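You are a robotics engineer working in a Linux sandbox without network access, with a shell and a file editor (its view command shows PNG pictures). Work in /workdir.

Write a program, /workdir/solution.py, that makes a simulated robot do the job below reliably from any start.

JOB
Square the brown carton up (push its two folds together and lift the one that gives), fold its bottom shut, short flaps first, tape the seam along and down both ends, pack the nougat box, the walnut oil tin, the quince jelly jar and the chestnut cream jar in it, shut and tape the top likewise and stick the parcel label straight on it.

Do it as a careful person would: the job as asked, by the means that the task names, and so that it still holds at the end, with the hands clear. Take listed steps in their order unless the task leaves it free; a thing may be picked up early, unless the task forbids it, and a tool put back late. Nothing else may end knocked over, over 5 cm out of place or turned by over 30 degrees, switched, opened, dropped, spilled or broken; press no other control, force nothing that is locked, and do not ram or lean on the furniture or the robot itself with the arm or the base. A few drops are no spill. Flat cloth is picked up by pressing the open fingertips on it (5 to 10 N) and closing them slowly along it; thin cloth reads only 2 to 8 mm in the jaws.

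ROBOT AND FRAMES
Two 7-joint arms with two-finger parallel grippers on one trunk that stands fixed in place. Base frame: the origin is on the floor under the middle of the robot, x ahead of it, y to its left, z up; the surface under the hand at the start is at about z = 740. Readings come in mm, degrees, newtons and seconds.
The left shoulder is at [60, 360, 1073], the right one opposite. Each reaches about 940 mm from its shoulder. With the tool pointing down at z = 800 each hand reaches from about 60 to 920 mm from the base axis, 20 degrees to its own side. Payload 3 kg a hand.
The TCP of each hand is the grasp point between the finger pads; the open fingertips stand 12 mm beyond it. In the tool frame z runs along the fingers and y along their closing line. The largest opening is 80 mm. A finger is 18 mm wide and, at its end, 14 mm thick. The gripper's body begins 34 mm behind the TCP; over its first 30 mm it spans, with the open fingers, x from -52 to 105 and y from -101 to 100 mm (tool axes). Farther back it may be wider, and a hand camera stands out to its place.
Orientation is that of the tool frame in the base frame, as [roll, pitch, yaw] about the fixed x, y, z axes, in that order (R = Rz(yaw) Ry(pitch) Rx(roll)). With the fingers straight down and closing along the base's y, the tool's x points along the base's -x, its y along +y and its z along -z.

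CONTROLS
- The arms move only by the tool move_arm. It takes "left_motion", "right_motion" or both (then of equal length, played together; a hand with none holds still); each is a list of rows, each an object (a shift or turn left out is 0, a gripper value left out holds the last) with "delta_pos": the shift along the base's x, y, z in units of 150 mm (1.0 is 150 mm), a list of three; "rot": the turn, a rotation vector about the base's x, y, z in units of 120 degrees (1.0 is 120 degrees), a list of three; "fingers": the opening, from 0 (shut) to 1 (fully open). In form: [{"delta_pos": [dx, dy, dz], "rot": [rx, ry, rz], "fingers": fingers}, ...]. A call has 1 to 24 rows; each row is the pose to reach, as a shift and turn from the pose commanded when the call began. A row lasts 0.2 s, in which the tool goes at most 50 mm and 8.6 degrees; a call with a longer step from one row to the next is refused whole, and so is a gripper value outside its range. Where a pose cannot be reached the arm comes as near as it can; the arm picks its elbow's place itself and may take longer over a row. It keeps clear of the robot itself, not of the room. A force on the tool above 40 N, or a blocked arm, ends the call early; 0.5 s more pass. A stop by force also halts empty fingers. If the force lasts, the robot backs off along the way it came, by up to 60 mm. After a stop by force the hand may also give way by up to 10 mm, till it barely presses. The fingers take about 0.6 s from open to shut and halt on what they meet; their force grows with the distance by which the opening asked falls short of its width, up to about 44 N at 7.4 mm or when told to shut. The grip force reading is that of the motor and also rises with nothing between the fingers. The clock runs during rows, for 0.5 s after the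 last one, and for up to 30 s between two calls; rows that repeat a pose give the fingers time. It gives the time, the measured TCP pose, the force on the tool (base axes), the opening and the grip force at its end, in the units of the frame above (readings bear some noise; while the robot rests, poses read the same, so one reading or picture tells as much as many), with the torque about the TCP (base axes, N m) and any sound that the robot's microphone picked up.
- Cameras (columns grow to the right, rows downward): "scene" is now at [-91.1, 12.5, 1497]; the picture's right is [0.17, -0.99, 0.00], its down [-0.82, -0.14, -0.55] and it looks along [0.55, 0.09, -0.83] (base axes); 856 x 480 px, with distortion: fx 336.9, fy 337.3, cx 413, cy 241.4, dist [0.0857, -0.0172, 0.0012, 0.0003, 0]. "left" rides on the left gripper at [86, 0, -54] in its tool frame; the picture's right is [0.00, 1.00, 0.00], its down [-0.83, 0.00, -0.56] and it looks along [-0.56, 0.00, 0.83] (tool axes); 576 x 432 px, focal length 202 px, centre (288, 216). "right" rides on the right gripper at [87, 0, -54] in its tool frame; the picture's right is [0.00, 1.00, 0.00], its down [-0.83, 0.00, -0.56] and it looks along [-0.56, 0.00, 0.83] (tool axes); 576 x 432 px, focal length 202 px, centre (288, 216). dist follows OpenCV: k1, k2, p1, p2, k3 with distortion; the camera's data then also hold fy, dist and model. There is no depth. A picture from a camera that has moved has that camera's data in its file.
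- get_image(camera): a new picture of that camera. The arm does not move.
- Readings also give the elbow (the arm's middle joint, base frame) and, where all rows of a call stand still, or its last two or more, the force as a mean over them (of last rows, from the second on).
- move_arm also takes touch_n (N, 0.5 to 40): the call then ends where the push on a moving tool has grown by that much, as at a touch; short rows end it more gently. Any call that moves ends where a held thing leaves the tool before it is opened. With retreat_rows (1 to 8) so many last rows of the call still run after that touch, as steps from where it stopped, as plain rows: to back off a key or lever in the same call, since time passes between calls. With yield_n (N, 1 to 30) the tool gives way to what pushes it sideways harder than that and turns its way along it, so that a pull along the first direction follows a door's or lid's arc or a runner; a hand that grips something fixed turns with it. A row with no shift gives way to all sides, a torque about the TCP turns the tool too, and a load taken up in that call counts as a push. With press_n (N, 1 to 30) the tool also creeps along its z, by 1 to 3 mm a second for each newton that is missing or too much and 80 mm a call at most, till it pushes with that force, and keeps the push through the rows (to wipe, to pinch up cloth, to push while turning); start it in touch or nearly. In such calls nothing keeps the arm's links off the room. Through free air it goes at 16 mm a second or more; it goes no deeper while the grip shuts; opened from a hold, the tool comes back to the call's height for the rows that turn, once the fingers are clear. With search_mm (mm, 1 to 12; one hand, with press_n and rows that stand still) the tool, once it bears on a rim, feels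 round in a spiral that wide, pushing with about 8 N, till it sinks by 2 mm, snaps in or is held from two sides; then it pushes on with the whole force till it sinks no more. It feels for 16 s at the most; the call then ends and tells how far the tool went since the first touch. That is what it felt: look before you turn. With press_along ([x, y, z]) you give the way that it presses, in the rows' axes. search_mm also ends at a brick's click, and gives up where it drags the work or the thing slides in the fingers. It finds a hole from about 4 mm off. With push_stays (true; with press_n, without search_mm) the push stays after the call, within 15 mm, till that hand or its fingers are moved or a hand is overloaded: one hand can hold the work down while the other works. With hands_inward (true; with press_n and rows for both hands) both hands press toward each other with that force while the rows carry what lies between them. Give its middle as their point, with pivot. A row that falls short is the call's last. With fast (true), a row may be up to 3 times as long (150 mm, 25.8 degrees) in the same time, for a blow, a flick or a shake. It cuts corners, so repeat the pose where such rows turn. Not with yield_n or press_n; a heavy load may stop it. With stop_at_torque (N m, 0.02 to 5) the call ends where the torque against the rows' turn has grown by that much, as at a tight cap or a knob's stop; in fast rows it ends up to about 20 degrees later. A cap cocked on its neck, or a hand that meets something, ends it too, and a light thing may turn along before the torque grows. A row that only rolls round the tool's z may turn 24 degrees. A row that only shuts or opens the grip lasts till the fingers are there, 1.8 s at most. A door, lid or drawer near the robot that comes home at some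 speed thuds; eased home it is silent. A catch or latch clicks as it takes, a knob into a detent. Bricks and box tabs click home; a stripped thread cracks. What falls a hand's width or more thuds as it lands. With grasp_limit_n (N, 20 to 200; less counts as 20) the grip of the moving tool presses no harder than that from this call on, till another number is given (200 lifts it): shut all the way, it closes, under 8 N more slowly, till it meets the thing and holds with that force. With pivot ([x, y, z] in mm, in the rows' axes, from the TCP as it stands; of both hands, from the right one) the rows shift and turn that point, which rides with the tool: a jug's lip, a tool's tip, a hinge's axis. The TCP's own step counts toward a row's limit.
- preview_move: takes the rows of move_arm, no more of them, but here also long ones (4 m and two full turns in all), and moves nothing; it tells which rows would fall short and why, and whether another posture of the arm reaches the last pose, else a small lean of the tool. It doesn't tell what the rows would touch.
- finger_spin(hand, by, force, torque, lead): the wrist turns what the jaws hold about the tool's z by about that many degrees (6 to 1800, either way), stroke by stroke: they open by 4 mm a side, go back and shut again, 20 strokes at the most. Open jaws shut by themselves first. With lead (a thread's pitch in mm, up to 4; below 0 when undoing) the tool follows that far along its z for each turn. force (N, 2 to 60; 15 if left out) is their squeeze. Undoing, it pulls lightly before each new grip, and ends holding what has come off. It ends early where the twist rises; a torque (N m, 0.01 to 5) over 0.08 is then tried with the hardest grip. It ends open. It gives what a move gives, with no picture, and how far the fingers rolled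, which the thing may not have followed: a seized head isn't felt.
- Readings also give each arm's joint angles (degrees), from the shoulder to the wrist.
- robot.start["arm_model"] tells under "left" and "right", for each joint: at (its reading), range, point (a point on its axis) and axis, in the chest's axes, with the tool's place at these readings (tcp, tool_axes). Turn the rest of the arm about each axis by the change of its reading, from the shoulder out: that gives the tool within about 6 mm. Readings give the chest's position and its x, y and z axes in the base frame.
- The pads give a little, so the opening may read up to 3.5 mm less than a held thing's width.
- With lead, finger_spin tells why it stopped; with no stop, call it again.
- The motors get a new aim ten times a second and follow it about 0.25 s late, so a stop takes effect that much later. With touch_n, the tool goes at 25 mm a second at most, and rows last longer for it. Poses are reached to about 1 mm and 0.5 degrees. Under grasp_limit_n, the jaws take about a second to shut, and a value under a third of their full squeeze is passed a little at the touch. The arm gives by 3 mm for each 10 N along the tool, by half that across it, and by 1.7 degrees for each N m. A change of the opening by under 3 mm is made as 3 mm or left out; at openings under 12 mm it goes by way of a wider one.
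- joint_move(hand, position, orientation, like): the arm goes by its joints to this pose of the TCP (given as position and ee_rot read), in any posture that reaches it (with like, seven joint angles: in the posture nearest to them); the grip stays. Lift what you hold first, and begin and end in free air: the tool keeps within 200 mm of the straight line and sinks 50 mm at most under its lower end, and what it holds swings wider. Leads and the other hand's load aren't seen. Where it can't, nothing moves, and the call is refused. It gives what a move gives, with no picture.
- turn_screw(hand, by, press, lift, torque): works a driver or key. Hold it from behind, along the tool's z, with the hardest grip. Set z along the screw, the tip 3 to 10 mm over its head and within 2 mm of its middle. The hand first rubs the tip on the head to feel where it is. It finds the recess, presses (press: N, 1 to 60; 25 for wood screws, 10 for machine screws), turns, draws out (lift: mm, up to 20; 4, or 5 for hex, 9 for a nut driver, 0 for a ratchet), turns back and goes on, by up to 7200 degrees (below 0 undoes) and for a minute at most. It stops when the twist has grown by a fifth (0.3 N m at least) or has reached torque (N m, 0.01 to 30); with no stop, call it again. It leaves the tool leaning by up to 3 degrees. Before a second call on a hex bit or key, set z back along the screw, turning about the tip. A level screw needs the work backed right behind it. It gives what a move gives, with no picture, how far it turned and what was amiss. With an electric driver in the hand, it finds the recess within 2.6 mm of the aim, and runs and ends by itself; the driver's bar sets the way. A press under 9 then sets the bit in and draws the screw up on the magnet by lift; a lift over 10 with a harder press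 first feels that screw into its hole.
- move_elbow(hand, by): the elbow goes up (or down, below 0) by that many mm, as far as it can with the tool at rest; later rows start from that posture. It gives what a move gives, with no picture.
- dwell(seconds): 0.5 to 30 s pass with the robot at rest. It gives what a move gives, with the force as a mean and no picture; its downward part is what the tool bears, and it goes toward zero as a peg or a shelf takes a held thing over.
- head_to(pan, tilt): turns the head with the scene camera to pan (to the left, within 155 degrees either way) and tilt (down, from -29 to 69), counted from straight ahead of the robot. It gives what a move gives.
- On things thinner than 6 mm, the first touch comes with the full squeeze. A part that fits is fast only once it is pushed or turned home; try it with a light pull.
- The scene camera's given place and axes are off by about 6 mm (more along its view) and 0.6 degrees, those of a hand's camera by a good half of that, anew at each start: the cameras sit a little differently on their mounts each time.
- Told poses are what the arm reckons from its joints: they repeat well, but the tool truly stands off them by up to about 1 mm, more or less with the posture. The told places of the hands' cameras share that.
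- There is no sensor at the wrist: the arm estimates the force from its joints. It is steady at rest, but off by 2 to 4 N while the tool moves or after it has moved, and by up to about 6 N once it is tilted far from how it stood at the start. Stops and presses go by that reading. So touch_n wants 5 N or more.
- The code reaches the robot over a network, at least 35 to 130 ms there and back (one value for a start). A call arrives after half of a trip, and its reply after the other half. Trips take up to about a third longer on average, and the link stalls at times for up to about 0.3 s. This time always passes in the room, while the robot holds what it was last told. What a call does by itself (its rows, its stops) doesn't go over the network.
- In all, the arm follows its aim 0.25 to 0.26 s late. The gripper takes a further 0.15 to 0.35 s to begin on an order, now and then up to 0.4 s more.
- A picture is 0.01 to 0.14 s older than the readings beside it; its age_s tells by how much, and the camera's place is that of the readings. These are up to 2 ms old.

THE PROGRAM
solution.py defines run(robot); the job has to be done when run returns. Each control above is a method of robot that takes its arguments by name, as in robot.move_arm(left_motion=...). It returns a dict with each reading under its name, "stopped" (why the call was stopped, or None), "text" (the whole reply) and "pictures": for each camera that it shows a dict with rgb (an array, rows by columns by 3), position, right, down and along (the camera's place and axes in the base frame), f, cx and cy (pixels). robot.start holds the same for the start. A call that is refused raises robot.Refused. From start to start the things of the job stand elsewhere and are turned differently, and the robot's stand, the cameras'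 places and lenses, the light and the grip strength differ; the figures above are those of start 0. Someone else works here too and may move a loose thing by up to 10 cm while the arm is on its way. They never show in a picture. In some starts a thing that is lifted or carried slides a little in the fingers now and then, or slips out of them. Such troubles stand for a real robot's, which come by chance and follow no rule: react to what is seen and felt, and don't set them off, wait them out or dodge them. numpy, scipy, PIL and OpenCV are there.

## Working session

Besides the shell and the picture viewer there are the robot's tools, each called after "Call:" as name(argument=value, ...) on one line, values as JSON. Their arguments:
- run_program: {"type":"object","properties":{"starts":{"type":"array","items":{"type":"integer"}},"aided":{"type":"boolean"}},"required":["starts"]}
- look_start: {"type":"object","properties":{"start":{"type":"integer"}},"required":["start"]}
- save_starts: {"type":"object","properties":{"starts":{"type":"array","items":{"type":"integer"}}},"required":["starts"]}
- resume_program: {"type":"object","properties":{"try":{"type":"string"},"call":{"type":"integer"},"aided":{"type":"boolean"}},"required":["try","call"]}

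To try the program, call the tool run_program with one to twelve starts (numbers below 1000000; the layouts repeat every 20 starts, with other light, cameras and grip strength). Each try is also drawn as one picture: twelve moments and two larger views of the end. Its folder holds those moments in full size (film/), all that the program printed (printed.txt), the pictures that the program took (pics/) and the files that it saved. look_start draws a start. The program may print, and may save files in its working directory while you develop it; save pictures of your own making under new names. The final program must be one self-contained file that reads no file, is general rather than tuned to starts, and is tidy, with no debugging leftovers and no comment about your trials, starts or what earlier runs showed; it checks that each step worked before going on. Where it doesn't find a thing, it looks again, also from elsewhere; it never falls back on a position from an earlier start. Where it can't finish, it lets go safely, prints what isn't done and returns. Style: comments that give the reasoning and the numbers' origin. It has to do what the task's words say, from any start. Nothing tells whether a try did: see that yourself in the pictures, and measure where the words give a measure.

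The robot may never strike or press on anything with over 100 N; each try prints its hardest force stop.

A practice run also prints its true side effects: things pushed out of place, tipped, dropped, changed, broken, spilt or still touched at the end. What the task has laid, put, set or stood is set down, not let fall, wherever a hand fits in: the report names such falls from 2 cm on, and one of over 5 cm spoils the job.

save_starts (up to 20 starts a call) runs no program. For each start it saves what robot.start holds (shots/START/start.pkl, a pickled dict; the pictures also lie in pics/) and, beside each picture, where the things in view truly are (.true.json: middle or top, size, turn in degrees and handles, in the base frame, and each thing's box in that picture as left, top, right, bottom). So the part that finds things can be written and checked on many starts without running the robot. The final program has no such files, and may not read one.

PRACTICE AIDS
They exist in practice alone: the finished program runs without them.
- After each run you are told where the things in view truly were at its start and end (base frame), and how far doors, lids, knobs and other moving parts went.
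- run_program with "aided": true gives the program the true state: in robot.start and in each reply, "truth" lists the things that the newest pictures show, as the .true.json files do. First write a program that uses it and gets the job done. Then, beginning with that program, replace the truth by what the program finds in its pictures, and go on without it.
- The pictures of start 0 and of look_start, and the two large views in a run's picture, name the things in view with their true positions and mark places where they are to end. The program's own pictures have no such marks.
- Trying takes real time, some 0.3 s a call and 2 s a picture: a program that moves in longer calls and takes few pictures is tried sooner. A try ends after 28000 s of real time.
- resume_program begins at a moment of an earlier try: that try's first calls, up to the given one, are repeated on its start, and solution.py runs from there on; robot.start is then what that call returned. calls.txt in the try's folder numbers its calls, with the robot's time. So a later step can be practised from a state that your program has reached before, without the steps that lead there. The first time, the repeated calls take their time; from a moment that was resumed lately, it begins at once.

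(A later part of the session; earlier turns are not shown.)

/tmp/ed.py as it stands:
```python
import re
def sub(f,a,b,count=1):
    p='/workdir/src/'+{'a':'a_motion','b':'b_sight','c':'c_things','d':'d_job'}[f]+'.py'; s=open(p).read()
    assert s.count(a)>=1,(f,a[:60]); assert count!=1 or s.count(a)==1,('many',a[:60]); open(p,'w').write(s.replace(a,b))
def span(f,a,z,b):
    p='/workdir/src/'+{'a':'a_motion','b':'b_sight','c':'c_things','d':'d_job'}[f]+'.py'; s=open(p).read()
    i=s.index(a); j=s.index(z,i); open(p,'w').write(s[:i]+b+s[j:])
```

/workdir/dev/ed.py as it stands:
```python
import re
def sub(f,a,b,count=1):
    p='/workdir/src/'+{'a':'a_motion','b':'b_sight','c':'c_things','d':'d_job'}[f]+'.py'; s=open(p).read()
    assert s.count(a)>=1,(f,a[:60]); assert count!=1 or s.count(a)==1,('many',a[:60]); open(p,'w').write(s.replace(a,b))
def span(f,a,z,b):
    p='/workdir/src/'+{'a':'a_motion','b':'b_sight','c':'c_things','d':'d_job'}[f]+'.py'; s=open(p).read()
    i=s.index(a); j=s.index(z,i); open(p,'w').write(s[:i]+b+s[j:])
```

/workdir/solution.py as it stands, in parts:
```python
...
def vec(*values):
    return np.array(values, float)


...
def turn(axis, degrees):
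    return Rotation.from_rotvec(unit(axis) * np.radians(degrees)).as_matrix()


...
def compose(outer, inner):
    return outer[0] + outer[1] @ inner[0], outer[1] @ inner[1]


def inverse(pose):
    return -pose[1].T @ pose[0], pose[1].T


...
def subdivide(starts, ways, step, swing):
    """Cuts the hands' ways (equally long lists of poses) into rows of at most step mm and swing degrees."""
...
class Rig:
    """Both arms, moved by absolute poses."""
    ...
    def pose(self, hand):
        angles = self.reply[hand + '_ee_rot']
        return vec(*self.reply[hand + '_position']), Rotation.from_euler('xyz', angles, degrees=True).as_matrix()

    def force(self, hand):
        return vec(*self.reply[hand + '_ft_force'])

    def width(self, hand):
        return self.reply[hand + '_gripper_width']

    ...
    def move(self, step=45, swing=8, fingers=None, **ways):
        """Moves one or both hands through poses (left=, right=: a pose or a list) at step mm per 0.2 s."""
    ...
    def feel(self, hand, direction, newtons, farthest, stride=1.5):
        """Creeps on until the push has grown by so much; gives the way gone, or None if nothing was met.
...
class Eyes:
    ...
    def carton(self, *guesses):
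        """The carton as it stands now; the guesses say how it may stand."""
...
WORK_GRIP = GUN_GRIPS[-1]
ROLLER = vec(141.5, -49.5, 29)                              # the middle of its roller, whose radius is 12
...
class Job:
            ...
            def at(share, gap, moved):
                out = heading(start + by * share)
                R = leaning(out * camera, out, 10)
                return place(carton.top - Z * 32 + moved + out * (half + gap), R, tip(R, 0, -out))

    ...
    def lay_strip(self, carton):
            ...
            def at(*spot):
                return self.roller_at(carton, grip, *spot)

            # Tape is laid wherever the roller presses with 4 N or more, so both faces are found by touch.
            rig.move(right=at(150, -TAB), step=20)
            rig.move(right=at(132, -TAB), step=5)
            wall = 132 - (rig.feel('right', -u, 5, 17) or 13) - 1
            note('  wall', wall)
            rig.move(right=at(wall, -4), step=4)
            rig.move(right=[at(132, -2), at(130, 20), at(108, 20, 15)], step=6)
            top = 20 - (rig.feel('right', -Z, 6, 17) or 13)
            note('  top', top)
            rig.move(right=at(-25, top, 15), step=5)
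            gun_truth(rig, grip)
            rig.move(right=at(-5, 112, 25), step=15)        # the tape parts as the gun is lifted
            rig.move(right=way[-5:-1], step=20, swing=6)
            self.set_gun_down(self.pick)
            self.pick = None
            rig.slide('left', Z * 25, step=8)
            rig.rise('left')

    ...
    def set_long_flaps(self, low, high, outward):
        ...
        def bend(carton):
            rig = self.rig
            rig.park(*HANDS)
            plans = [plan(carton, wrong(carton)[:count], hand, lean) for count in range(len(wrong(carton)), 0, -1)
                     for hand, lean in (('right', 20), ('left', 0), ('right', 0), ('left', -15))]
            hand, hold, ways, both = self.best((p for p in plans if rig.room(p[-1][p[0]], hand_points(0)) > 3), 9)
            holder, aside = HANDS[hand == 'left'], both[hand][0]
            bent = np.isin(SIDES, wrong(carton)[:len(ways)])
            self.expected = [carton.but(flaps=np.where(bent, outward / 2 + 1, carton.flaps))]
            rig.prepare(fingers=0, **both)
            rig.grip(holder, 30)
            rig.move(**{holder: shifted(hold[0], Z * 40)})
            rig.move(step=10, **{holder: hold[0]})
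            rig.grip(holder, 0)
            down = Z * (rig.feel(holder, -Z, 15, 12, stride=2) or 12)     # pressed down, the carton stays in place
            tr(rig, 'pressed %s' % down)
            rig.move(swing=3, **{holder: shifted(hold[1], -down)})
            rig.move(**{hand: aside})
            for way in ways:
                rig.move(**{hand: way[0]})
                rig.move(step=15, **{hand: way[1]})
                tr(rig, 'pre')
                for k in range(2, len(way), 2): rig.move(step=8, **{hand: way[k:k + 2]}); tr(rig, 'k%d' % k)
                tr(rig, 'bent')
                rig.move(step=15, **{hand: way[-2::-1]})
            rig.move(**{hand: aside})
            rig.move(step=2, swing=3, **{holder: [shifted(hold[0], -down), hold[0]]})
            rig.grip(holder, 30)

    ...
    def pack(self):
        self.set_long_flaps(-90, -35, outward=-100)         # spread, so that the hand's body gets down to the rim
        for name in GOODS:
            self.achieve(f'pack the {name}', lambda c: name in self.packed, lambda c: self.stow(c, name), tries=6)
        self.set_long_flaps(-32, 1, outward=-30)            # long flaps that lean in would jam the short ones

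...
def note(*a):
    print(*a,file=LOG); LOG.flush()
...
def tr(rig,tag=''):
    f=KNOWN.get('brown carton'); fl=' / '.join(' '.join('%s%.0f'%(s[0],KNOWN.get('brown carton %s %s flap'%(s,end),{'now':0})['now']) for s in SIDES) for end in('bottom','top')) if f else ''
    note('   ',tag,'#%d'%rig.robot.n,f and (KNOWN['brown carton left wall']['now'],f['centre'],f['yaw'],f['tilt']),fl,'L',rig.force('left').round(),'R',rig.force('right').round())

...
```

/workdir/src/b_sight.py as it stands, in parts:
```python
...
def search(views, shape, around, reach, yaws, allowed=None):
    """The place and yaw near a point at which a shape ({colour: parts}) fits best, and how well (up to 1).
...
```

```bash
cd /workdir; for s in 20 21 22 23 30 31 35; do echo "--- $s"; sed -n '/== 8/,$p' runs/095_start$s/log.txt | grep -vE "check|plan|spot|tape gun|ACT" | cut -c1-150 | head -14; done
```

```text
--- 20
== 8 stick the label on #1006 2143s
  label [-20.   45.2   0. ] 3.0 0.11
  best 5 21
  option 4
    label pinched [471.0, 135.0, 824.0] -79.0 0 [815.0, 833.0] [ 0.  2. 12.]
    label drawn [373.0, 116.0, 836.0] -79.0 42 [807.0, 865.0] [-1.  0. -1.]
    label laid [398.0, -203.0, 870.0] -146.0 33 [845.0, 896.0] [-1.  0.  3.]
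    label dabbed [394.0, -195.0, 845.0] -146.0 0 [845.0, 845.0] [-1. -0. -0.]
  carton [ 428.  -181.3  -55.4   90.2   90.    90.    90.    90. ] 0.72 0.8 ERR [ 1.8 -1.3] -0.4 0.4 [0. 0. 0. 0.]
     #1074 (89.8, [489.0, -136.0, 792.0], -55.0, 90) f90 r90 b90 l90 / f90 r90 b90 l90 L [ 0.  2. -0.] R [ 2. -0.  2.]
  label [ -8.9 -37.6   0. ] -3.0 0.8
  best 15 5
DONE #1100 2329s 2004.2
--- 21
== 8 stick the label on #1099 2279s
  label [-59.7 -56.2   0. ] 0.0 0.26
  best 5 17
  option 4
  #1109 STOP stopped in row 7 (left hand): the force on the tool passed its limit at 40 N (the readings are from after the stop); the commanded pose i
TROUBLE stick the label on stopped in row 7 (left hand): the force on the tool passed its limit at 40 N (the readings are from after the stop); the co
  carton [ 349.8 -116.4  -55.7   90.4   90.    90.    90.    90. ] 1.0 0.8 ERR [1.  0.6] 0.3 0.7 [0. 0. 0. 0.]
     #1121 (89.7, [412.0, -73.0, 792.0], -56.0, 90) f90 r90 b90 l90 / f90 r90 b90 l90 L [2. 3. 1.] R [ 2.  2. -1.]
  label [-60.  -55.9   0. ] 0.0 0.3
  best 5 17
  option 4
  #1132 STOP stopped in row 7 (left hand): the force on the tool passed its limit at 40 N (the readings are from after the stop); the commanded pose i
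TROUBLE stick the label on stopped in row 7 (left hand): the force on the tool passed its limit at 40 N (the readings are from after the stop); the co
  carton [ 349.4 -116.7  -55.4   90.7   90.    90.    90.    90. ] 1.0 0.83 ERR [1.4 0.3] -0.4 1.0 [0. 0. 0. 0.]
--- 22
== 8 stick the label on #1006 2026s
  label [-59.4 -46.3   0. ] 0.0 0.05
  best 5 21
  option 4
    label pinched [561.0, 138.0, 832.0] -75.0 36 [815.0, 850.0] [0. 2. 9.]
    label drawn [470.0, 115.0, 836.0] -76.0 42 [807.0, 865.0] [-0.  1.  2.]
    label laid [448.0, -204.0, 871.0] -145.0 34 [845.0, 898.0] [ 1. -1.  4.]
    label dabbed [384.0, 568.0, 1089.0] -180.0 90 [1037.0, 1141.0] [-1. -2.  3.]
  carton [ 478.  -182.3  -55.    91.    90.    90.    90.    90. ] 0.9 0.87 ERR [0.2 0.7] -0.0 1.2 [0. 0. 0. 0.]
     #1080 (89.8, [540.0, -138.0, 792.0], -55.0, 90) f90 r90 b90 l90 / f90 r90 b90 l90 L [-2.  2.  2.] R [-1. -0.  3.]
  label [-22.8  47.7   0. ] -12.0 0.08
TROUBLE stick the label on the label is not on its feeder
  carton [ 477.7 -182.7  -55.    90.9   90.    90.    90.    90. ] 0.9 0.88 ERR [-0.1  0.3] 0.0 1.1 [0. 0. 0. 0.]
     #1098 (89.8, [540.0, -138.0, 792.0], -55.0, 90) f90 r90 b90 l90 / f90 r90 b90 l90 L [-2.  2.  4.] R [-1. -1.  1.]
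--- 23
== 8 stick the label on #973 2076s
  label [ -5.7 113.9   0. ] 0.0 0.02
  best 5 21
  option 4
    label pinched [640.0, 145.0, 824.0] -115.0 0 [815.0, 832.0] [-4.  5. 13.]
    label drawn [552.0, 187.0, 832.0] -115.0 42 [802.0, 862.0] [1. 0. 1.]
    label laid [448.0, -206.0, 868.0] -145.0 30 [845.0, 892.0] [2. 1. 0.]
    label dabbed [443.0, -201.0, 845.0] -146.0 0 [845.0, 845.0] [-0.  2. -1.]
  carton [ 473.3 -183.1  -55.    90.5   90.    90.    90.    90. ] 0.72 0.78 ERR [-0.2  0.4] 0.0 0.8 [0. 0. 0. 0.]
     #1044 (89.7, [536.0, -139.0, 792.0], -55.0, 90) f90 r90 b90 l90 / f90 r90 b90 l90 L [-1.  0. -0.] R [ 1. -1.  1.]
  label [ -4.1 -33.8   0. ] 0.0 0.84
  best 1 15
DONE #1070 2248s 2007.2
--- 30
== 8 stick the label on #998 2065s
  label [-61.2  48.5   0. ] -6.0 0.14
  best 5 15
  option 4
    label pinched [533.0, 140.0, 832.0] -101.0 35 [815.0, 849.0] [-0.  2.  9.]
    label drawn [440.0, 157.0, 837.0] -100.0 42 [807.0, 866.0] [ 2.  0. -1.]
    label laid [450.0, -204.0, 871.0] -144.0 34 [845.0, 898.0] [ 1. -2.  0.]
    label dabbed [387.0, 568.0, 1089.0] 180.0 90 [1039.0, 1140.0] [ 1. -1.  0.]
  carton [ 481.1 -183.6  -54.6   90.8   90.    90.    90.    90. ] 0.89 0.86 ERR [1.1 0.4] -0.6 1.1 [0. 0. 0. 0.]
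     #1071 (89.7, [542.0, -139.0, 792.0], -54.0, 90) f90 r90 b90 l90 / f90 r90 b90 l90 L [ 1. -2. -1.] R [-1.  1. -2.]
  label [-61.3  48.4   0. ] -6.0 0.16
TROUBLE stick the label on the label feeder is nowhere to be seen
  carton [ 481.  -183.1  -54.5   90.8   90.    90.    90.    90. ] 0.89 0.85 ERR [1.  0.9] -0.5 1.1 [0. 0. 0. 0.]
     #1112 (89.7, [542.0, -139.0, 792.0], -54.0, 90) f90 r90 b90 l90 / f90 r90 b90 l90 L [ 1.  1. -1.] R [-2. -1. -1.]
--- 31
== 8 stick the label on #1035 2142s
  label [-59.3  44.4   0. ] 0.0 0.18
  best 5 21
  option 4
    label pinched [541.0, 72.0, 824.0] -84.0 0 [815.0, 833.0] [-5.  0. 21.]
    label drawn [444.0, 68.0, 831.0] -82.0 42 [801.0, 861.0] [ 1. -3. -1.]
    label laid [453.0, -204.0, 869.0] -143.0 29 [845.0, 892.0] [-1. -1. -1.]
    label dabbed [449.0, -197.0, 845.0] -142.0 0 [845.0, 846.0] [-1.  1. -1.]
  carton [ 502.9 -185.8  -63.2   90.8   90.    90.    90.    90. ] 0.75 0.78 ERR [0.7 1.2] -0.2 1.1 [0. 0. 0. 0.]
     #1104 (89.7, [571.0, -152.0, 792.0], -63.0, 90) f90 r90 b90 l90 / f90 r90 b90 l90 L [-0.  0. -1.] R [-1. -2.  2.]
  label [-15.4 -52.7   0. ] 9.0 0.79
  best 3 12
DONE #1130 2315s 2057.9
--- 35
== 8 stick the label on #1086 2112s
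  label [-59.6  44.    0. ] 0.0 0.09
  best 1 9
  option 0
  #1095 STOP stopped in row 7 (left hand): the force on the tool passed its limit at 40 N (the readings are from after the stop); the commanded pose i
TROUBLE stick the label on stopped in row 7 (left hand): the force on the tool passed its limit at 40 N (the readings are from after the stop); the co
  carton [ 463.2 -186.1  -54.9   90.    90.    90.    90.    90. ] 0.8 0.71 ERR [-1.3 -0.6] 0.1 0.2 [0. 0. 0. 0.]
     #1107 (89.8, [527.0, -141.0, 792.0], -55.0, 90) f90 r90 b90 l90 / f90 r90 b90 l90 L [-1. -3. -0.] R [ 2.  1. -1.]
  label [-59.4  44.2   0. ] 0.0 0.08
  best 1 10
  option 0
  #1117 STOP stopped in row 7 (left hand): the force on the tool passed its limit at 40 N (the readings are from after the stop); the commanded pose i
TROUBLE stick the label on stopped in row 7 (left hand): the force on the tool passed its limit at 40 N (the readings are from after the stop); the co
  carton [ 462.9 -185.3  -54.7   90.3   90.    90.    90.    90. ] 0.8 0.76 ERR [-1.3  0.7] -0.7 0.5 [0. 0. 0. 0.]
```

```bash
cd /workdir; sed -n '/== 8/,$p' runs/095_start21/log.txt | grep -vE "check|spot|tape gun" | cut -c1-250 | tail -22; cat dev/dd; sed -n 1,60p dev/dry.py
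```

```text
  plan left (24, True, array([ 27., -27.,   5., 137.,   3.,  70.,  31.]))
  best 2 8
  option 1
  plan left (8, False, array([  97.,  -48.,  -30.,  156.,  -78.,   83., -159.]))
    label pinched [448.0, 129.0, 823.0] -78.0 0 [815.0, 832.0] [ 0.  3. 16.]
    label drawn [354.0, 109.0, 834.0] -78.0 42 [804.0, 863.0] [1. 2. 2.]
    label laid [384.0, -103.0, 870.0] -145.0 32 [845.0, 895.0] [3. 2. 0.]
  plan right (5, True, array([  24.,  -17.,  -14.,  128.,   19.,   80., -119.]))
TROUBLE stick the label on left hand out of reach, approached as far as the arm can: row 9 (row 9: the arm would meet the other arm; short by 18.0 mm and 7.0 degrees)
  plan left (34, False, array([-31., -31.,   0., 140.,   0.,  71., -31.]))
  plan right (34, True, array([-23., -25., -13., 135.,  -6.,  70., -33.]))
  plan right (31, True, array([-13., -39.,   3., 146.,   2.,  73., -12.]))
  plan left (34, False, array([ 26., -32.,   1., 141.,   1.,  71.,  27.]))
  carton [ 349.1 -116.6  -55.4   90.3   90.    90.    90.    90. ] 0.86 0.84 ERR [1.1 0.4] -0.4 0.6 [0. 0. 0. 0.]
     #1189 (89.7, [411.0, -73.0, 792.0], -55.0, 90) f90 r90 b90 l90 / f90 r90 b90 l90 L [1. 2. 1.] R [ 0. -0.  2.]
  label [-1.1 37.2  0. ] 0.0 0.7
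  plan left (34, False, array([-31., -31.,   0., 140.,   0.,  71., -31.]))
  plan right (34, True, array([-23., -25., -14., 135.,  -6.,  70., -33.]))
  best 5 14
  plan right (14, False, array([-44.,   4.,   1., 103., -13.,  95., -30.]))
  plan right (34, True, array([-28., -25.,  -9., 135.,  -4.,  70., -35.]))
DONE #1215 2473s 2255.0
#!/bin/bash
cd /workdir; dev/rs; export OMP_NUM_THREADS=1; a=(); b=(); i=0; for s in "$@"; do if ((i++%2)); then b+=($s); else a+=($s); fi; done
(python3 dev/dry.py ${a[@]} > /tmp/d1 2>&1 & python3 dev/dry.py ${b[@]} > /tmp/d2 2>&1; wait); cat /tmp/d1 /tmp/d2 | grep -v "^  " | sed "s, table;,;,; s,  *, ,g; s, | HITS {},,; s,\. , ,g" | cut -c1-420
"""kinematics-only stand-in for the robot: dry.py starts..."""
import sys,pickle,os,inspect,time
os.makedirs('/tmp/dry/%d'%os.getpid(),exist_ok=True); os.chdir('/tmp/dry/%d'%os.getpid())
exec(open('/workdir/solution.py').read())
LAY=pickle.load(open('/workdir/dev/layouts.pkl','rb')); OUT=[]; S={}
def caller():
    return next((f.function for f in inspect.stack(0) if (f.function in Job.__dict__ or f.function=='bend') and f.function not in('take','best','carry','gun_mishaps')),'?')
def note(*a):
    if a[0]=='  plan':
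        if len(a)<3 or a[2][0]<3: OUT.append('%s:%s %s'%(caller()+str(next(f.lineno for f in inspect.stack(0) if f.function==caller())),a[1][0],a[2][0] if len(a)>2 else 'NONE'))
    elif a[0]=='  stroke' and os.environ.get('WHY'): OUT.append(str(a[1:]))
    elif a[0]=='  best' and a[2]<5: OUT.append('%s:best%d=%d'%(caller(),a[1],a[2]))
    elif a[0]=='  best' and caller() in('stick_label','tape','lay_strip'): OUT.append('%s %d:%d'%(caller()[:4],a[1],a[2]))
    elif a[0] in('  option','station','tape at','  aside','  slide','TROUBLE','GAVE UP','TROUBLE gun') or 'Trace' in str(a[0]) or 'Error' in str(a[0]): OUT.append(' '.join(str(x[:2].round()) if isinstance(x,np.ndarray) else str(x) for x in a[:3]))
print=lambda *a:None
def meet(s):
    S=[]
    for h in HANDS:
        P,ax,tool=(x[0] for x in s.arm[h].forward(s.q[h]))
        S.append(([(P[4]+ax[4]*8+ax[5]*6,122),(P[6]-tool[:,2]*16,69)],[(P[7]+tool@vec(23,k*132,-33),-11) for k in(-1,1)]+[(P[7]+tool@vec(90,0,-38),8)]))
    (W1,H1),(W2,H2)=S
    return min(distance(a[0],b[0])-a[1]-b[1] for A,B in((W1,W2),(W1,H2),(H1,W2)) for a in A for b in B)
class Dry:
    class Refused(Exception): pass
    def __init__(s,n):
        s.start=pickle.load(open(f'/workdir/shots/{n}/start.pkl','rb'))
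        s.arm={h:Arm(s.start,h,{}) for h in HANDS}; s.q={h:np.radians([s.start[h+'_joint angles']]) for h in HANDS}
        s.cmd={h:(np.array(s.start[h+'_position']),Rotation.from_euler('xyz',s.start[h+'_ee_rot'],degrees=True).as_matrix()) for h in HANDS}
        s.w={h:80 for h in HANDS}; s.hits={}; s.log=[]; s.swings=0
    def rep(s,text=''):
        r=dict(s.start,text=text,stopped=None)
        for h in HANDS:
            r[h+'_position']=list(s.cmd[h][0]); r[h+'_ee_rot']=list(Rotation.from_matrix(s.cmd[h][1]).as_euler('xyz',degrees=True)); r[h+'_joint angles']=list(np.degrees(s.q[h][0])); r[h+'_gripper_width']=s.w[h]; r[h+'_grasp_force']=20
        return r
    def move_arm(s,**kw):
        t=''
        first=dict(s.cmd)
        for i in range(24):
            for h,row in [(h,kw[h+'_motion'][i]) for h in HANDS if i<len(kw.get(h+'_motion',[]))]:
                p0,R0=first[h]
                s.cmd[h]=(p0+150*np.array(row.get('delta_pos',[0,0,0])),Rotation.from_rotvec(120*np.array(row.get('rot',[0,0,0.])),degrees=True).as_matrix()@R0)
                s.q[h],miss=s.arm[h].solve(s.q[h],s.cmd[h],4)
                if miss[0]>2: t='%s out of reach in %s %s'%(h,[(f.function,f.lineno) for f in inspect.stack(0)[3:6]],np.degrees(s.q[h][0]).round())
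                if os.environ.get('TRACE') and caller() in os.environ['TRACE'].split(','): s.log.append('%s %s %s %s %.0f'%(caller(),h[0],s.cmd[h][0].round(),np.degrees(s.q[h][0]).round(),miss[0]))
                if miss[0]>2 and s.log: sys.stdout.write('\n'.join(s.log[-int(os.environ.get('N',60))::3])+'\n'); os._exit(sys.stdout.flush() or 0)
                g=round(meet(s)); k=caller() if g<25 else 0
                if 0: s.hits['ARMS '+k]=min(s.hits.get('ARMS '+k,99),g)
                if 'fingers' in row:
                    s.w[h]=80*row['fingers'] or 22*any(f.function=='take' for f in inspect.stack(0))
                if s.cmd[h][0][2]<1100:
                    P=hand_points(s.w[h])@s.cmd[h][1].T+s.cmd[h][0]
                    if os.environ.get('EXT') and 'job' in S and S['job'].station is not None:
                        Q=(P-S['job'].station)[P[:,2]<825]
                        if len(Q): E=S.setdefault('ext',{}).setdefault(caller(),[999,-999,999,-999]); E[:]=min(E[0],Q[:,0].min()),max(E[1],Q[:,0].max()),min(E[2],Q[:,1].min()),max(E[3],Q[:,1].max())
                    for n,b in S['things'].items():
                        d=b.distance(P).min()
                        if d<2 and not(caller() in('stow','move_good','carry_gun','set_gun_down','lay_strip','stick_label') and b.distance(s.cmd[h][0][None])[0]<80):
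                            k=caller()+'/'+n[:4]; s.hits[k]=min(s.hits.get(k,9),round(d))
        return s.rep(t)
    def joint_move(s,hand,position,orientation,like):
```

```bash
cd /workdir; sed -n '/== 3/,$p' runs/095_start32/log.txt | grep -vE "check|plan|    tape|shift" | cut -c1-220 | head -50; grep -h -E "  (top|wall) " runs/095_start*/log.txt | awk '{print $1,$2}' | sort | uniq -c
```

```text
== 3 tape the bottom #235 538s
  best 1 14
tape at [ 493.3 -170.   740. ] -60 (array([ 440., -720.,  740.]), 170)
ACT tape the seam go_on #236
  stroke [ 493.3 -234.9  740. ] -101.21633956447974 41.21633956447974 78.78366043552023
  best 1 22
  carton [ 493.6 -172.2  -60.4   90.6   48.5   88.6   44.2   86.3] 0.93 0.82 ERR [ 1.1 -1.9] -0.4 0.4 [-0.3  1.6  0.3 -0.3]
     #258 (90.2, [426.0, -209.0, 866.0], -60.0, 90) f49 r87 b44 l87 / f1 r-0 b2 l0 L [-2.  0.  1.] R [ 1.  0. -0.]
ACT tape the seam go_on #258
    hold #263 (89.9, [427.0, -208.0, 866.0], -60.0, 90) f89 r90 b88 l90 / f1 r-0 b2 l0 L [-2.  1. 16.] R [1. 1. 1.]
  best 1 14
  spot tape gun [ 439.5 -719.2  169.6] 0.65 0.75 ERR [0.5 0.8] -0.4
  took tape gun 21.9 23.2 [3. 1. 1.]
  hub [0.7 4.2 2.4] 0.54
  hub [2.  2.6 0.9] 0.53
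    gun in hand: centre err [ 2.1  0.2 -0.6] roller side err 2.6 [-2. -0. -6.]
  wall 119.0
  top 15.5
    gun in hand: centre err [-3.5 28.5  1.3] roller side err 16.0 [  7. -11.  -5.]
  #294 heard: snap
  carton [ 491.7 -171.1  -61.4   90.8   90.    90.    90.    90. ] 0.88 0.86 ERR [ 0.7 -1.4] -0.4 0.4 [0. 0. 0. 0.]
     #325 (90.4, [424.0, -207.0, 866.0], -61.0, 90) f90 r90 b90 l90 / f1 r0 b2 l-0 L [-1. -0. -0.] R [2. 2. 2.]
ACT tape the seam go_on #325
    hold #330 (90.4, [424.0, -207.0, 866.0], -61.0, 90) f90 r90 b90 l90 / f1 r0 b2 l-0 L [-3.  4. 14.] R [1. 1. 2.]
  best 1 14
  spot tape gun [ 411.9 -713.6  169.4] 0.66 0.79 ERR [-0.1  0.4] -0.6
  took tape gun 21.9 23.1 [ 2.  2. -0.]
  hub [0.4 3.7 2.1] 0.54
  hub [1.7 2.3 0.7] 0.5
    gun in hand: centre err [ 1.4  0.4 -0.5] roller side err 2.1 [-2.  0. -4.]
  wall 119.0
  top 14.0
  #360 heard: snap, rip
    gun in hand: centre err [ 42.1 -15.5  -3.2] roller side err -6.8 [  7. -19.  21.]
  #363 heard: snap, thud
  #363 STOP stopped in row 15 (right hand): the held thing left the tool; the commanded pose is now the measured one
TROUBLE gun stopped in row 15 (right hand): the held thing left the tool; the commanded pose is now the measured one
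  carton [ 492.8 -171.4  -61.1   90.7   90.    90.    90.    90. ] 0.85 0.85 ERR [ 0.8 -1.7] -0.1 0.3 [0. 0. 0. 0.]
  spot tape gun [ 683.9 -474.2  128.8] 0.42 0.28 ERR [-13.1   5.8] -6.2 0
  spot tape gun [ 734.3 -494.4  134.3] 0.42 0.27 ERR [ 37.3 -14.4] -0.7 1
  best 2 11
TROUBLE gun something is in the way of the right hand
  spot tape gun [ 684.1 -486.1  131.9] 0.43 0.29 ERR [-12.9  -6.1] -3.1 0
  spot tape gun [ 718.  -460.7  128.2] 0.43 0.35 ERR [21.  19.3] -6.8 1
  best 40 0
TROUBLE gun neither arm finds a way
  spot tape gun [ 683.7 -485.9  131.9] 0.43 0.29 ERR [-13.3  -5.9] -3.1 0
  spot tape gun [ 718.7 -460.7  127.8] 0.43 0.35 ERR [21.7 19.3] -7.2 1
  best 40 0
TROUBLE gun neither arm finds a way
      2 top #112
      1 top #113
      3 top #114
      1 top #122
      1 top #130
      1 top #134
      1 top #140
      1 top #165
      1 top #199
      3 top 11.0
      1 top 14.0
      1 top 15.5
      3 top 6.5
     17 top 8.0
     15 top 9.5
      1 wall 116.0
      8 wall 117.5
      3 wall 118
      9 wall 119.0
     11 wall 120.5
      7 wall 122.0
      1 wall 123.5
```

```bash
cd /workdir; python3 - <<'E'
import glob,re
for f in sorted(glob.glob('runs/0[789]*/log.txt')):
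    L=open(f).read().split('\n'); rows=[]
    for i,l in enumerate(L):
        if l.startswith('  wall'):
            g=next((x for x in L[i::-1] if 'took tape gun' in x),'')
            top=L[i+1] if L[i+1].startswith('  top') else ''
            e=next((x for x in L[i:i+5] if 'gun in hand' in x),'')
            m=re.search(r'err \[(.*?)\] roller side err (\S+) \[(.*?)\]',e)
            rows.append((float(g.split()[4]) if g else 0,l.split()[1],top.split()[-1] if top else '-',m and ','.join(m.group(1).split()[:2]),m and ''.join(m.group(3).replace('.',',').split())))
    if rows and rows[0][0]<31: print(f[5:16],rows[0][0],' | '.join(' '.join(map(str,r[1:])) for r in rows))
E
```

```text
Traceback (most recent call last):
  File "<stdin>", line 10, in <module>
ValueError: could not convert string to float: '[-1.'
```

```bash
cd /workdir; cat > dev/tapes.py <<'E'
import glob,re,sys
for f in sorted(glob.glob('runs/%s*/log.txt'%sys.argv[1])):
    L=open(f).read().split('\n'); rows=[]
    for i,l in enumerate(L):
        if l.startswith('  wall'):
            g=next((x for x in L[i::-1] if 'took tape gun' in x),'')
            top=L[i+1] if L[i+1].startswith('  top') else ''
            e=next((x for x in L[i:i+5] if 'gun in hand' in x),'')
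            m=re.search(r'err \[(.*?)\] roller side err (\S+) \[(.*?)\]',e)
            try: sq=float(g.split()[4])
            except Exception: sq=0
            rows.append((sq,l.split()[1],top.split()[-1] if top else '-',m and ','.join(m.group(1).split()[:2]),m and ''.join(m.group(3).replace('.',',').split())))
    if rows and rows[0][0]<float(sys.argv[2]): print(f[5:16],rows[0][0],' | '.join(' '.join(map(str,r[1:])) for r in rows))
E
python3 dev/tapes.py '0[789]' 99 | tail -32
```

```text
083_start6/ 0 116.0 6.5 0.8,0.5 -1,-0,6, | 119.0 9.5 2.,-0.2 -1,-0,1, | 119.0 8.0 0.4,0. -2,1,4, | 122.0 6.5 0.4,-0.5 -1,-0,4, | 120.5 8.0 0.6,-0.5 -0,0,4, | 118 8.0 1.6,0.3 -1,-1,5, | 119.0 8.0 1.2,0. -0,1,4,
084_start6/ 0 118 8.0 1.,-0.3 2,0,5, | 120.5 8.0 0.3,0.4 -0,0,5, | 116.0 - 2.,-0.1 0,-0,4, | 120.5 - 2.,-0.4 1,0,4,
086_start1/ 0 120.5 8.0 0.8,-0.4 -1,-2,2, | 119.0 8.0 0.8,-0.5 -0,-2,2, | 119.0 8.0 0.9,-0.2 -1,-3,3, | 122.0 9.5 1.8,0. -1,-3,2, | 119.0 9.5 1.3,-0.7 0,-3,2, | 119.0 8.0 2.3,-0.5 -1,-2,5, | 119.0 8.0 -0.2,0.2 -1,-3,4, | 117.5 9.5 1.5,0.1 0,-2,1, | 120.5 9.5 2.4,-0.3 -2,-4,2, | 122.0 9.5 2.8,0.2 -1,-2,4,
086_start19 0 117.5 8.0 0.5,0.1 1,-2,2, | 117.5 8.0 -0.5,0. 0,-1,0, | 120.5 8.0 0.5,-0. -1,-1,2, | 119.0 6.5 0.6,0.1 -1,0,1,
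086_start4/ 0 119.0 8.0 0.8,-0.3 1,-5,4, | 119.0 6.5 -0.2,0.1 2,-4,3, | 119.0 6.5 0.6,-0.3 1,-4,4,
088_start20 32.2 122.0 8.0 0.4,-0. 3,0,5,
088_start23 30.2 120.5 8.0 -0.1,0.3 4,-3,6, | 120.5 6.5 -0.5,0.9 3,-2,6, | 118 - 37.2,51.9 12,-15,-2, | 119.0 8.0 1.4,0.3 3,-2,6,
088_start25 37.3 119.0 9.5 3.1,-0.4 0,-2,4, | 119.0 9.5 2.5,-0.2 -1,-1,4,
088_start27 36.1 117.5 8.0 -0.5,-0.1 -0,-2,3, | 117.5 6.5 -0.3,0.4 0,-3,4, | 119.0 6.5 -0.,-0.1 -1,-3,3, | 122.0 6.5 0.6,-0.2 -1,-3,4,
088_start28 40.9 119.0 6.5 0.3,0.2 3,-2,4, | 120.5 8.0 0.4,0.6 3,-2,4, | 120.5 8.0 0.4,1. 2,-2,2, | 120.5 6.5 0.4,0.4 3,-2,6,
088_start29 29.2 116.0 6.5 -0.5,-0.1 -0,-1,4, | 117.5 8.0 0.5,-0.2 -1,-2,4, | 118 9.5 1.1,0.3 -1,-0,1, | 120.5 6.5 0.6,-0.4 -1,-3,3,
088_start34 39.0 119.0 8.0 0.9,-0.6 -2,-1,2, | 120.5 8.0 0.5,-0.8 -1,-1,3,
095_start20 32.1 120.5 9.5 0.9,-0.5 4,0,3, | 119.0 9.5 1.7,0.7 2,2,4, | 117.5 6.5 0.3,0. 3,2,7, | 119.0 8.0 0.6,-0.1 2,1,5,
095_start21 22.0 120.5 8.0 2.2,-0.1 1,-2,5, | 122.0 8.0 2.5,-0.2 1,-1,5, | 122.0 9.5 1.8,0.3 1,-1,3, | 116.0 - 3.3,-0.4 2,-1,4,
095_start22 43.2 117.5 9.5 1.1,0.4 1,0,3, | 119.0 8.0 0.9,0.8 -1,-2,6, | 120.5 9.5 1.6,0.6 3,0,6, | 122.0 8.0 0.3,0.1 1,-1,5,
095_start23 29.9 120.5 8.0 0.7,0.3 2,-2,6, | 122.0 8.0 0.2,0.6 3,-1,6, | 120.5 8.0 0.9,0.1 2,-2,7, | 122.0 9.5 1.1,0.2 4,-3,6,
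095_start24 21.3 117.5 8.0 0.5,0.3 2,-3,4, | 118 9.5 1.8,0.2 2,-2,3, | 118 9.5 1.9,0.5 2,-2,3, | 117.5 11.0 3.3,0.3 2,-2,5,
095_start25 36.7 119.0 8.0 2.1,0.3 -1,-2,6, | 117.5 8.0 1.7,0.1 1,-1,5,
095_start26 28.8 120.5 9.5 2.4,0.5 -0,-6,3, | 122.0 9.5 2.6,0.4 -0,-6,2, | 117.5 9.5 2.9,-0.2 1,-8,3, | 117.5 11.0 2.2,0.1 0,-7,3,
095_start30 23.2 117.5 9.5 2.2,-0.4 3,-3,2, | 122.0 11.0 2.9,-0.5 2,-3,2, | 118 - 2.4,-0.2 2,-3,3, | 120.5 8.0 0.8,-0.9 2,-4,1,
095_start31 31.5 119.0 8.0 1.1,1. 1,-3,4, | 120.5 8.0 1.1,0.7 1,-4,6, | 120.5 8.0 0.7,0.7 1,-4,4, | 120.5 9.5 1.2,0.8 2,-1,5,
095_start32 23.2 119.0 15.5 -3.5,28.5 7,-11,-5, | 119.0 14.0 42.1,-15.5 7,-19,21,
095_start35 35.1 119.0 6.5 -0.4,-0. 1,-2,4, | 123.5 8.0 -0.1,-0.2 1,-2,3, | 119.0 8.0 0.6,0. -0,-2,3, | 120.5 6.5 -0.3,-0.7 -0,-2,2,
```

```bash
cd /workdir; python3 - <<'E'
exec(open('/workdir/dev/ed.py').read())
sub('d',"""                tr(rig, 'pre')
                for k in range(2, len(way), 2): rig.move(step=8, **{hand: way[k:k + 2]}); tr(rig, 'k%d' % k)
""","""                rig.move(step=8, **{hand: way[2:]})
""")
sub('d',"""rig.feel(holder, -Z, 15, 12, stride=2)""","""rig.feel(holder, -Z, 13, 12, stride=2)""")
sub('d',"""            tr(rig, 'pressed %s' % down)
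""","")
sub('d',"outward=-100)         #","outward=-95)          #")
E
dev/rs 095_start32 3 until=4; cat > dev/t_tape.py <<'E'
_move=Rig.move
def _logged(self,*a,**k):
    import inspect
    names=[f.function for f in inspect.stack(0)[1:4]]
    _move(self,*a,**k)
    if 'lay_strip' in names and 'right' in k and self.aim['right'][0][2]<1150 and self.width('right')<40 and 'set_gun_down' not in names:
        g=KNOWN['red tape gun']; p,R=compose(self.pose('right'),inverse(WORK_GRIP)); c,h=(R.T@(vec(*x)-p)-Z*29 for x in(g['centre'],g['handles'][0])); C=JOB[0].carton; A=turn(Z,-C.yaw)
        note('      #%d'%self.robot.n,'roller',(A@(p+R@ROLLER-C.top)).round(1),'F',(A@self.force('right')).round(),'c',c.round(),'h',h.round(),'w',self.width('right'))
Rig.move=_logged; JOB=[]
_lay=Job.lay_strip
def _l(self,c):
    JOB[:]=[self]; _lay(self,c); self.carton=self.eyes.carton(*self.expected); raise SystemError
Job.lay_strip=_l
E
cat dev/t_tape.py >> solution.py; sed -i 's/            rig.move(right=at(-25, top, 15), step=5)/            for o in np.linspace(100,-25,8): rig.move(right=at(o, top, 15), step=5)/' solution.py
```

```text
095_start32 call 235
```

Call:
resume_program(try="095_start32", call=235, aided=true)

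```text
start 32: the program ran to its end; ended at 634 s after 96 calls; force stops 0; side effects: none; picture: runs/099_start32/film.png
truly, at the start (base frame, mm): brown carton middle [356.0, -67.0, 742.0], turned -91.0 degrees; nougat box middle [301.0, 184.0, 757.0], turned 35.0 degrees; brown carton inside top [312.0, -66.0, 818.0], turned -91.0 degrees; walnut oil tin middle [491.0, 358.0, 773.0], turned 97.0 degrees; quince jelly jar middle [284.0, 272.0, 771.0], turned -173.0 degrees; chestnut cream jar middle [343.0, 407.0, 771.0], turned -53.0 degrees; parcel label middle [393.0, 175.0, 815.0], turned -95.0 degrees; brown carton left top flap middle [442.0, -33.0, 748.0], turned to 0.0 degrees (shut 90.0, open 0.0); brown carton front top flap middle [445.0, -68.0, 742.0], turned to 0.0 degrees (shut 90.0, open 0.0); label feeder middle [431.0, 171.0, 777.0], turned -95.0 degrees; brown carton left wall middle [357.0, -32.0, 748.0], turned to 2.0 degrees (shut 90.0, open 0.0); leaflet middle [806.0, 18.0, 873.0], turned -94.0 degrees; brown carton back top flap middle [444.0, -218.0, 751.0], turned to 0.0 degrees (shut 90.0, open 0.0); brown carton left bottom flap middle [272.0, -31.0, 748.0], turned to 0.0 degrees (shut 90.0, open 0.0); brown carton front bottom flap middle [267.0, -66.0, 742.0], turned to 0.0 degrees (shut 90.0, open 0.0); brown carton back wall middle [355.0, -217.0, 751.0], turned to 178.0 degrees (shut 90.0, open 0.0)
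truly, at the end (base frame, mm): brown carton middle [423.0, -205.0, 866.0], turned -62.0 degrees; nougat box middle [301.0, 184.0, 757.0], turned 35.0 degrees; brown carton inside top [491.0, -169.0, 911.0], turned -62.0 degrees; walnut oil tin middle [491.0, 358.0, 773.0], turned 97.0 degrees; quince jelly jar middle [284.0, 272.0, 771.0], turned -173.0 degrees; chestnut cream jar middle [343.0, 407.0, 771.0], turned -53.0 degrees; parcel label middle [393.0, 175.0, 815.0], turned -95.0 degrees; brown carton left bottom flap middle [456.0, -103.0, 913.0], turned to 89.7 degrees (shut 90.0, open 0.0); brown carton left wall middle [438.0, -70.0, 866.0], turned to 90.3 degrees (shut 90.0, open 0.0); brown carton right bottom flap middle [525.0, -234.0, 913.0], turned to 89.7 degrees (shut 90.0, open 0.0); brown carton right wall middle [543.0, -267.0, 866.0], turned to 90.3 degrees (shut 90.0, open 0.0); label feeder middle [431.0, 171.0, 777.0], turned -95.0 degrees; brown carton front bottom flap middle [457.0, -187.0, 917.0], turned to 89.9 degrees (shut 90.0, open 0.0); brown carton back bottom flap middle [525.0, -150.0, 917.0], turned to 89.9 degrees (shut 90.0, open 0.0); brown carton back wall middle [558.0, -132.0, 866.0], turned to 89.7 degrees (shut 90.0, open 0.0); brown carton left top flap middle [438.0, -70.0, 782.0], turned to -0.0 degrees (shut 90.0, open 0.0)
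truly, parts that move: brown carton left top flap turns from 90 (shut) to 0 (open) degrees: 0 at the start, 0 to 0 on the way, -0 at the end; brown carton front top flap turns from 90 (shut) to 0 (open) degrees: 0 at the start, -0.2 to 6.4 on the way, 0.2 at the end; brown carton left wall turns from 90 (shut) to 0 (open) degrees: 2 at the start, 2 to 132.3 on the way, 90.3 at the end; brown carton back top flap turns from 90 (shut) to 0 (open) degrees: 0 at the start, 0 to 2.4 on the way, 2 at the end; brown carton left bottom flap turns from 90 (shut) to 0 (open) degrees: 0 at the start, 0 to 109.9 on the way, 89.7 at the end; brown carton front bottom flap turns from 90 (shut) to 0 (open) degrees: 0 at the start, -1.1 to 90 on the way, 89.9 at the end; brown carton back wall turns from 90 (shut) to 0 (open) degrees: 178 at the start, 47.7 to 178 on the way, 89.7 at the end; brown carton back bottom flap turns from 90 (shut) to 0 (open) degrees: 0 at the start, -3.9 to 89.9 on the way, 89.9 at the end
```

```bash
cd /workdir; grep -vE "check|plan" runs/099*/log.txt | cut -c1-170 | head -60
```

```text
  carton [ 493.3 -234.9 -101.2   90.2   48.1   89.9   45.7   90.3] 0.89 0.8 ERR [ 0.8 -0.4] -0.2 0.0 [-1.9  2.7  1.7  3.6]
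== 3 tape the bottom #245 14s
  best 1 14
tape at [ 493.3 -170.   740. ] -60 (array([ 440., -720.,  740.]), 170)
ACT tape the seam go_on #246
  stroke [ 493.3 -234.9  740. ] -101.20367502253019 41.20367502253019 78.7963249774698
  best 1 22
    shift 1 #251 (90.2, [417.0, -220.0, 866.0], -101.0, 90) f50 r87 b44 l87 / f1 r-0 b1 l0 L [-1.  0.  2.] R [0. 2. 2.]
    shift 2 #252 (90.2, [417.0, -220.0, 866.0], -101.0, 90) f50 r87 b44 l87 / f1 r-0 b1 l0 L [-1.  0.  0.] R [ 1. -0.  1.]
    shift 3 #253 (90.2, [417.0, -220.0, 866.0], -101.0, 90) f50 r87 b44 l87 / f1 r-0 b1 l0 L [-1.  5.  0.] R [-1. -5.  1.]
    shift 4 #254 (90.2, [426.0, -173.0, 866.0], -101.0, 90) f49 r87 b44 l87 / f1 r-0 b1 l0 L [-0.  4.  1.] R [ 0. -4.  0.]
    shift 7 #255 (90.2, [428.0, -200.0, 866.0], -81.0, 90) f49 r87 b44 l87 / f1 r-0 b1 l0 L [-1.  5.  0.] R [ 1. -4.  0.]
    shift 10 #256 (90.1, [437.0, -226.0, 866.0], -60.0, 90) f48 r87 b44 l87 / f1 r-0 b1 l0 L [-2.  4.  1.] R [ 3. -2.  1.]
    shift 11 #257 (90.1, [427.0, -208.0, 866.0], -60.0, 90) f48 r87 b44 l87 / f1 r-0 b1 l0 L [-2.  3.  1.] R [ 2. -2.  1.]
    shift 13 #258 (90.1, [427.0, -208.0, 866.0], -60.0, 90) f48 r87 b44 l87 / f1 r-0 b1 l0 L [0. 1. 0.] R [1. 1. 0.]
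  carton [ 494.3 -171.2  -60.5   90.3   48.    91.1   45.5   90.3] 0.93 0.84 ERR [ 0.6 -1.4] -0.5 0.2 [-0.3  4.1  1.7  3.7]
     #268 (90.1, [427.0, -208.0, 866.0], -60.0, 90) f48 r87 b44 l87 / f1 r-0 b1 l0 L [-2.  1.  2.] R [ 0. -1.  1.]
ACT tape the seam go_on #268
    hold #273 (89.9, [428.0, -208.0, 866.0], -60.0, 90) f87 r90 b87 l90 / f1 r-0 b2 l0 L [-1.  0. 14.] R [2. 2. 1.]
  best 1 14
  spot tape gun [ 439.3 -719.4  169.6] 0.64 0.76 ERR [0.3 0.6] -0.4
  took tape gun 21.9 22.9 [3. 1. 2.]
  hub [1.  4.1 2.5] 0.51
      #283 roller [ 320.6 -392.5 -111. ] F [-1.  2. -3.] c [ 0.  0. -0.] h [-93. -17.  -0.] w 21.9
      #284 roller [189.9  -0.2  -0.4] F [-0. -1. -6.] c [-0. -0.  0.] h [-93. -17.   0.] w 21.9
  hub [2.3 2.2 0.9] 0.46
    gun in hand: centre err [ 0.6  0.6 -1.2] roller side err 1.5 [-2.  0. -6.]
      #287 roller [150.1  -4.  -47.6] F [-1. -2. -5.] c [-1.  1. -0.] h [-93. -17.   0.] w 21.9
      #288 roller [131.5  -3.8 -47.5] F [ 3. -1. -5.] c [ 0.  1. -1.] h [-93. -17.   0.] w 21.9
      #289 roller [129.9  -3.9 -47.5] F [ 2. -1. -7.] c [-0.  0. -0.] h [-95. -17.  -0.] w 21.9
      #290 roller [128.4  -3.8 -46.9] F [ 2. -0. -6.] c [-0.  1.  0.] h [-94. -17.  -0.] w 21.9
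      #291 roller [126.9  -3.7 -47.6] F [-0. -1. -5.] c [-0. -0. -0.] h [-93. -17.   0.] w 21.9
      #292 roller [125.4  -3.6 -47.2] F [ 0. -1. -6.] c [-0.  1. -0.] h [-94. -17.   1.] w 21.9
      #293 roller [124.4  -2.9 -47.2] F [-0. -2. -6.] c [-0.  1. -0.] h [-94. -17.   0.] w 21.9
      #294 roller [124.1  -3.3 -47.8] F [ 2. -2. -6.] c [-1. -0. -0.] h [-94. -17.   1.] w 21.9
      #295 roller [124.2  -3.6 -48.8] F [ 1. -2. -6.] c [-0. -0.  0.] h [-94. -17.  -0.] w 21.9
      #296 roller [123.6  -3.3 -49.1] F [ 4. -2. -5.] c [-0.  1. -1.] h [-94. -17.   1.] w 21.9
      #297 roller [123.1  -3.6 -48.4] F [ 5. -1. -5.] c [-0.  1. -0.] h [-93. -17.   0.] w 22.1
      #298 roller [122.2  -3.5 -49.2] F [ 5. -1. -4.] c [ 0.  1. -0.] h [-94. -18.   1.] w 22.3
      #299 roller [120.5  -3.2 -50.1] F [ 6. -2. -6.] c [-1.  1. -0.] h [-94. -19.   1.] w 22.4
  wall 118
      #300 roller [119.4  -3.4  -6.6] F [ 2. -2. -5.] c [-0.  2. -0.] h [-93. -18.   0.] w 22.6
      #301 roller [113.6  -3.6  18.3] F [ 7. -1. -1.] c [11.  2.  1.] h [-81. -18.   4.] w 22.4
      #302 roller [113.6  -3.5  18.2] F [ 7. -1.  3.] c [11.  2.  1.] h [-82. -19.   4.] w 22.4
      #303 roller [113.3  -3.5  18.3] F [ 7. -1.  6.] c [12.  3.  2.] h [-81. -18.   5.] w 22.4
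      #304 roller [113.4  -3.5  18.3] F [ 7. -1.  8.] c [12.  2.  2.] h [-81. -18.   4.] w 22.4
      #305 roller [113.6  -3.3  18.3] F [ 8.  0. 11.] c [12.  2.  2.] h [-81. -18.   4.] w 22.4
  top 14.0
      #306 roller [108.8  -2.6  19.6] F [13.  0. 18.] c [11.  3.  2.] h [-82. -20.   4.] w 23.0
      #307 roller [92.7 -1.7 22.6] F [12. -2. 25.] c [7. 7. 1.] h [-82. -24.   4.] w 25.2
      #308 roller [72.3 -4.  10.1] F [ 7. -1. -4.] c [ 3. 12.  2.] h [-81. -32.   1.] w 28.9
      #309 roller [55.8 -3.8 10.3] F [ 7. -1. -5.] c [ 1. 16.  3.] h [-78. -35.  -0.] w 31.5
      #310 roller [39.4 -4.   9.3] F [10. -1. -6.] c [ 0. 20.  2.] h [-76. -38.  -1.] w 34.2
      #311 roller [23.2 -3.7  9. ] F [10. -1. -5.] c [-2. 23.  3.] h [-73. -40.  -1.] w 37.1
    gun in hand: centre err [-3.6 28.9  3.1] roller side err 17.6 [  7. -11.  -4.]
  #314 heard: snap
      #316 roller [ 320.3 -392.4 -111.2] F [ 0.  2. -0.] c [26.  0. -2.] h [-67. -17.   3.] w 21.9
  carton [ 491.1 -169.7  -62.2   90.5   90.    90.    90.    90. ] 0.89 0.88 ERR [ 0.6 -1.2] -0.2 0.2 [0. 0. 0. 0.]
Traceback (most recent call last):
  File "solution.py", line 2005, in run
```

```bash
cd /workdir; python3 - <<'E'
s=open('solution.py').read()
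s=s.replace("            rig.move(right=[at(132, -2), at(130, 20), at(108, 20, 15)], step=6)","            for q in subdivide(rig.aim,{'right':[at(132, -2), at(130, 20), at(108, 20, 15)]},5,8)['right']: rig.move(right=q)\n            raise SystemError")
s=s.replace("rig.move(right=at(wall, -4), step=4)","for z in (-36,-26,-16,-10,-4): rig.move(right=at(wall, z), step=4)")
open('solution.py','w').write(s)
E
```

```text
(no output)
```

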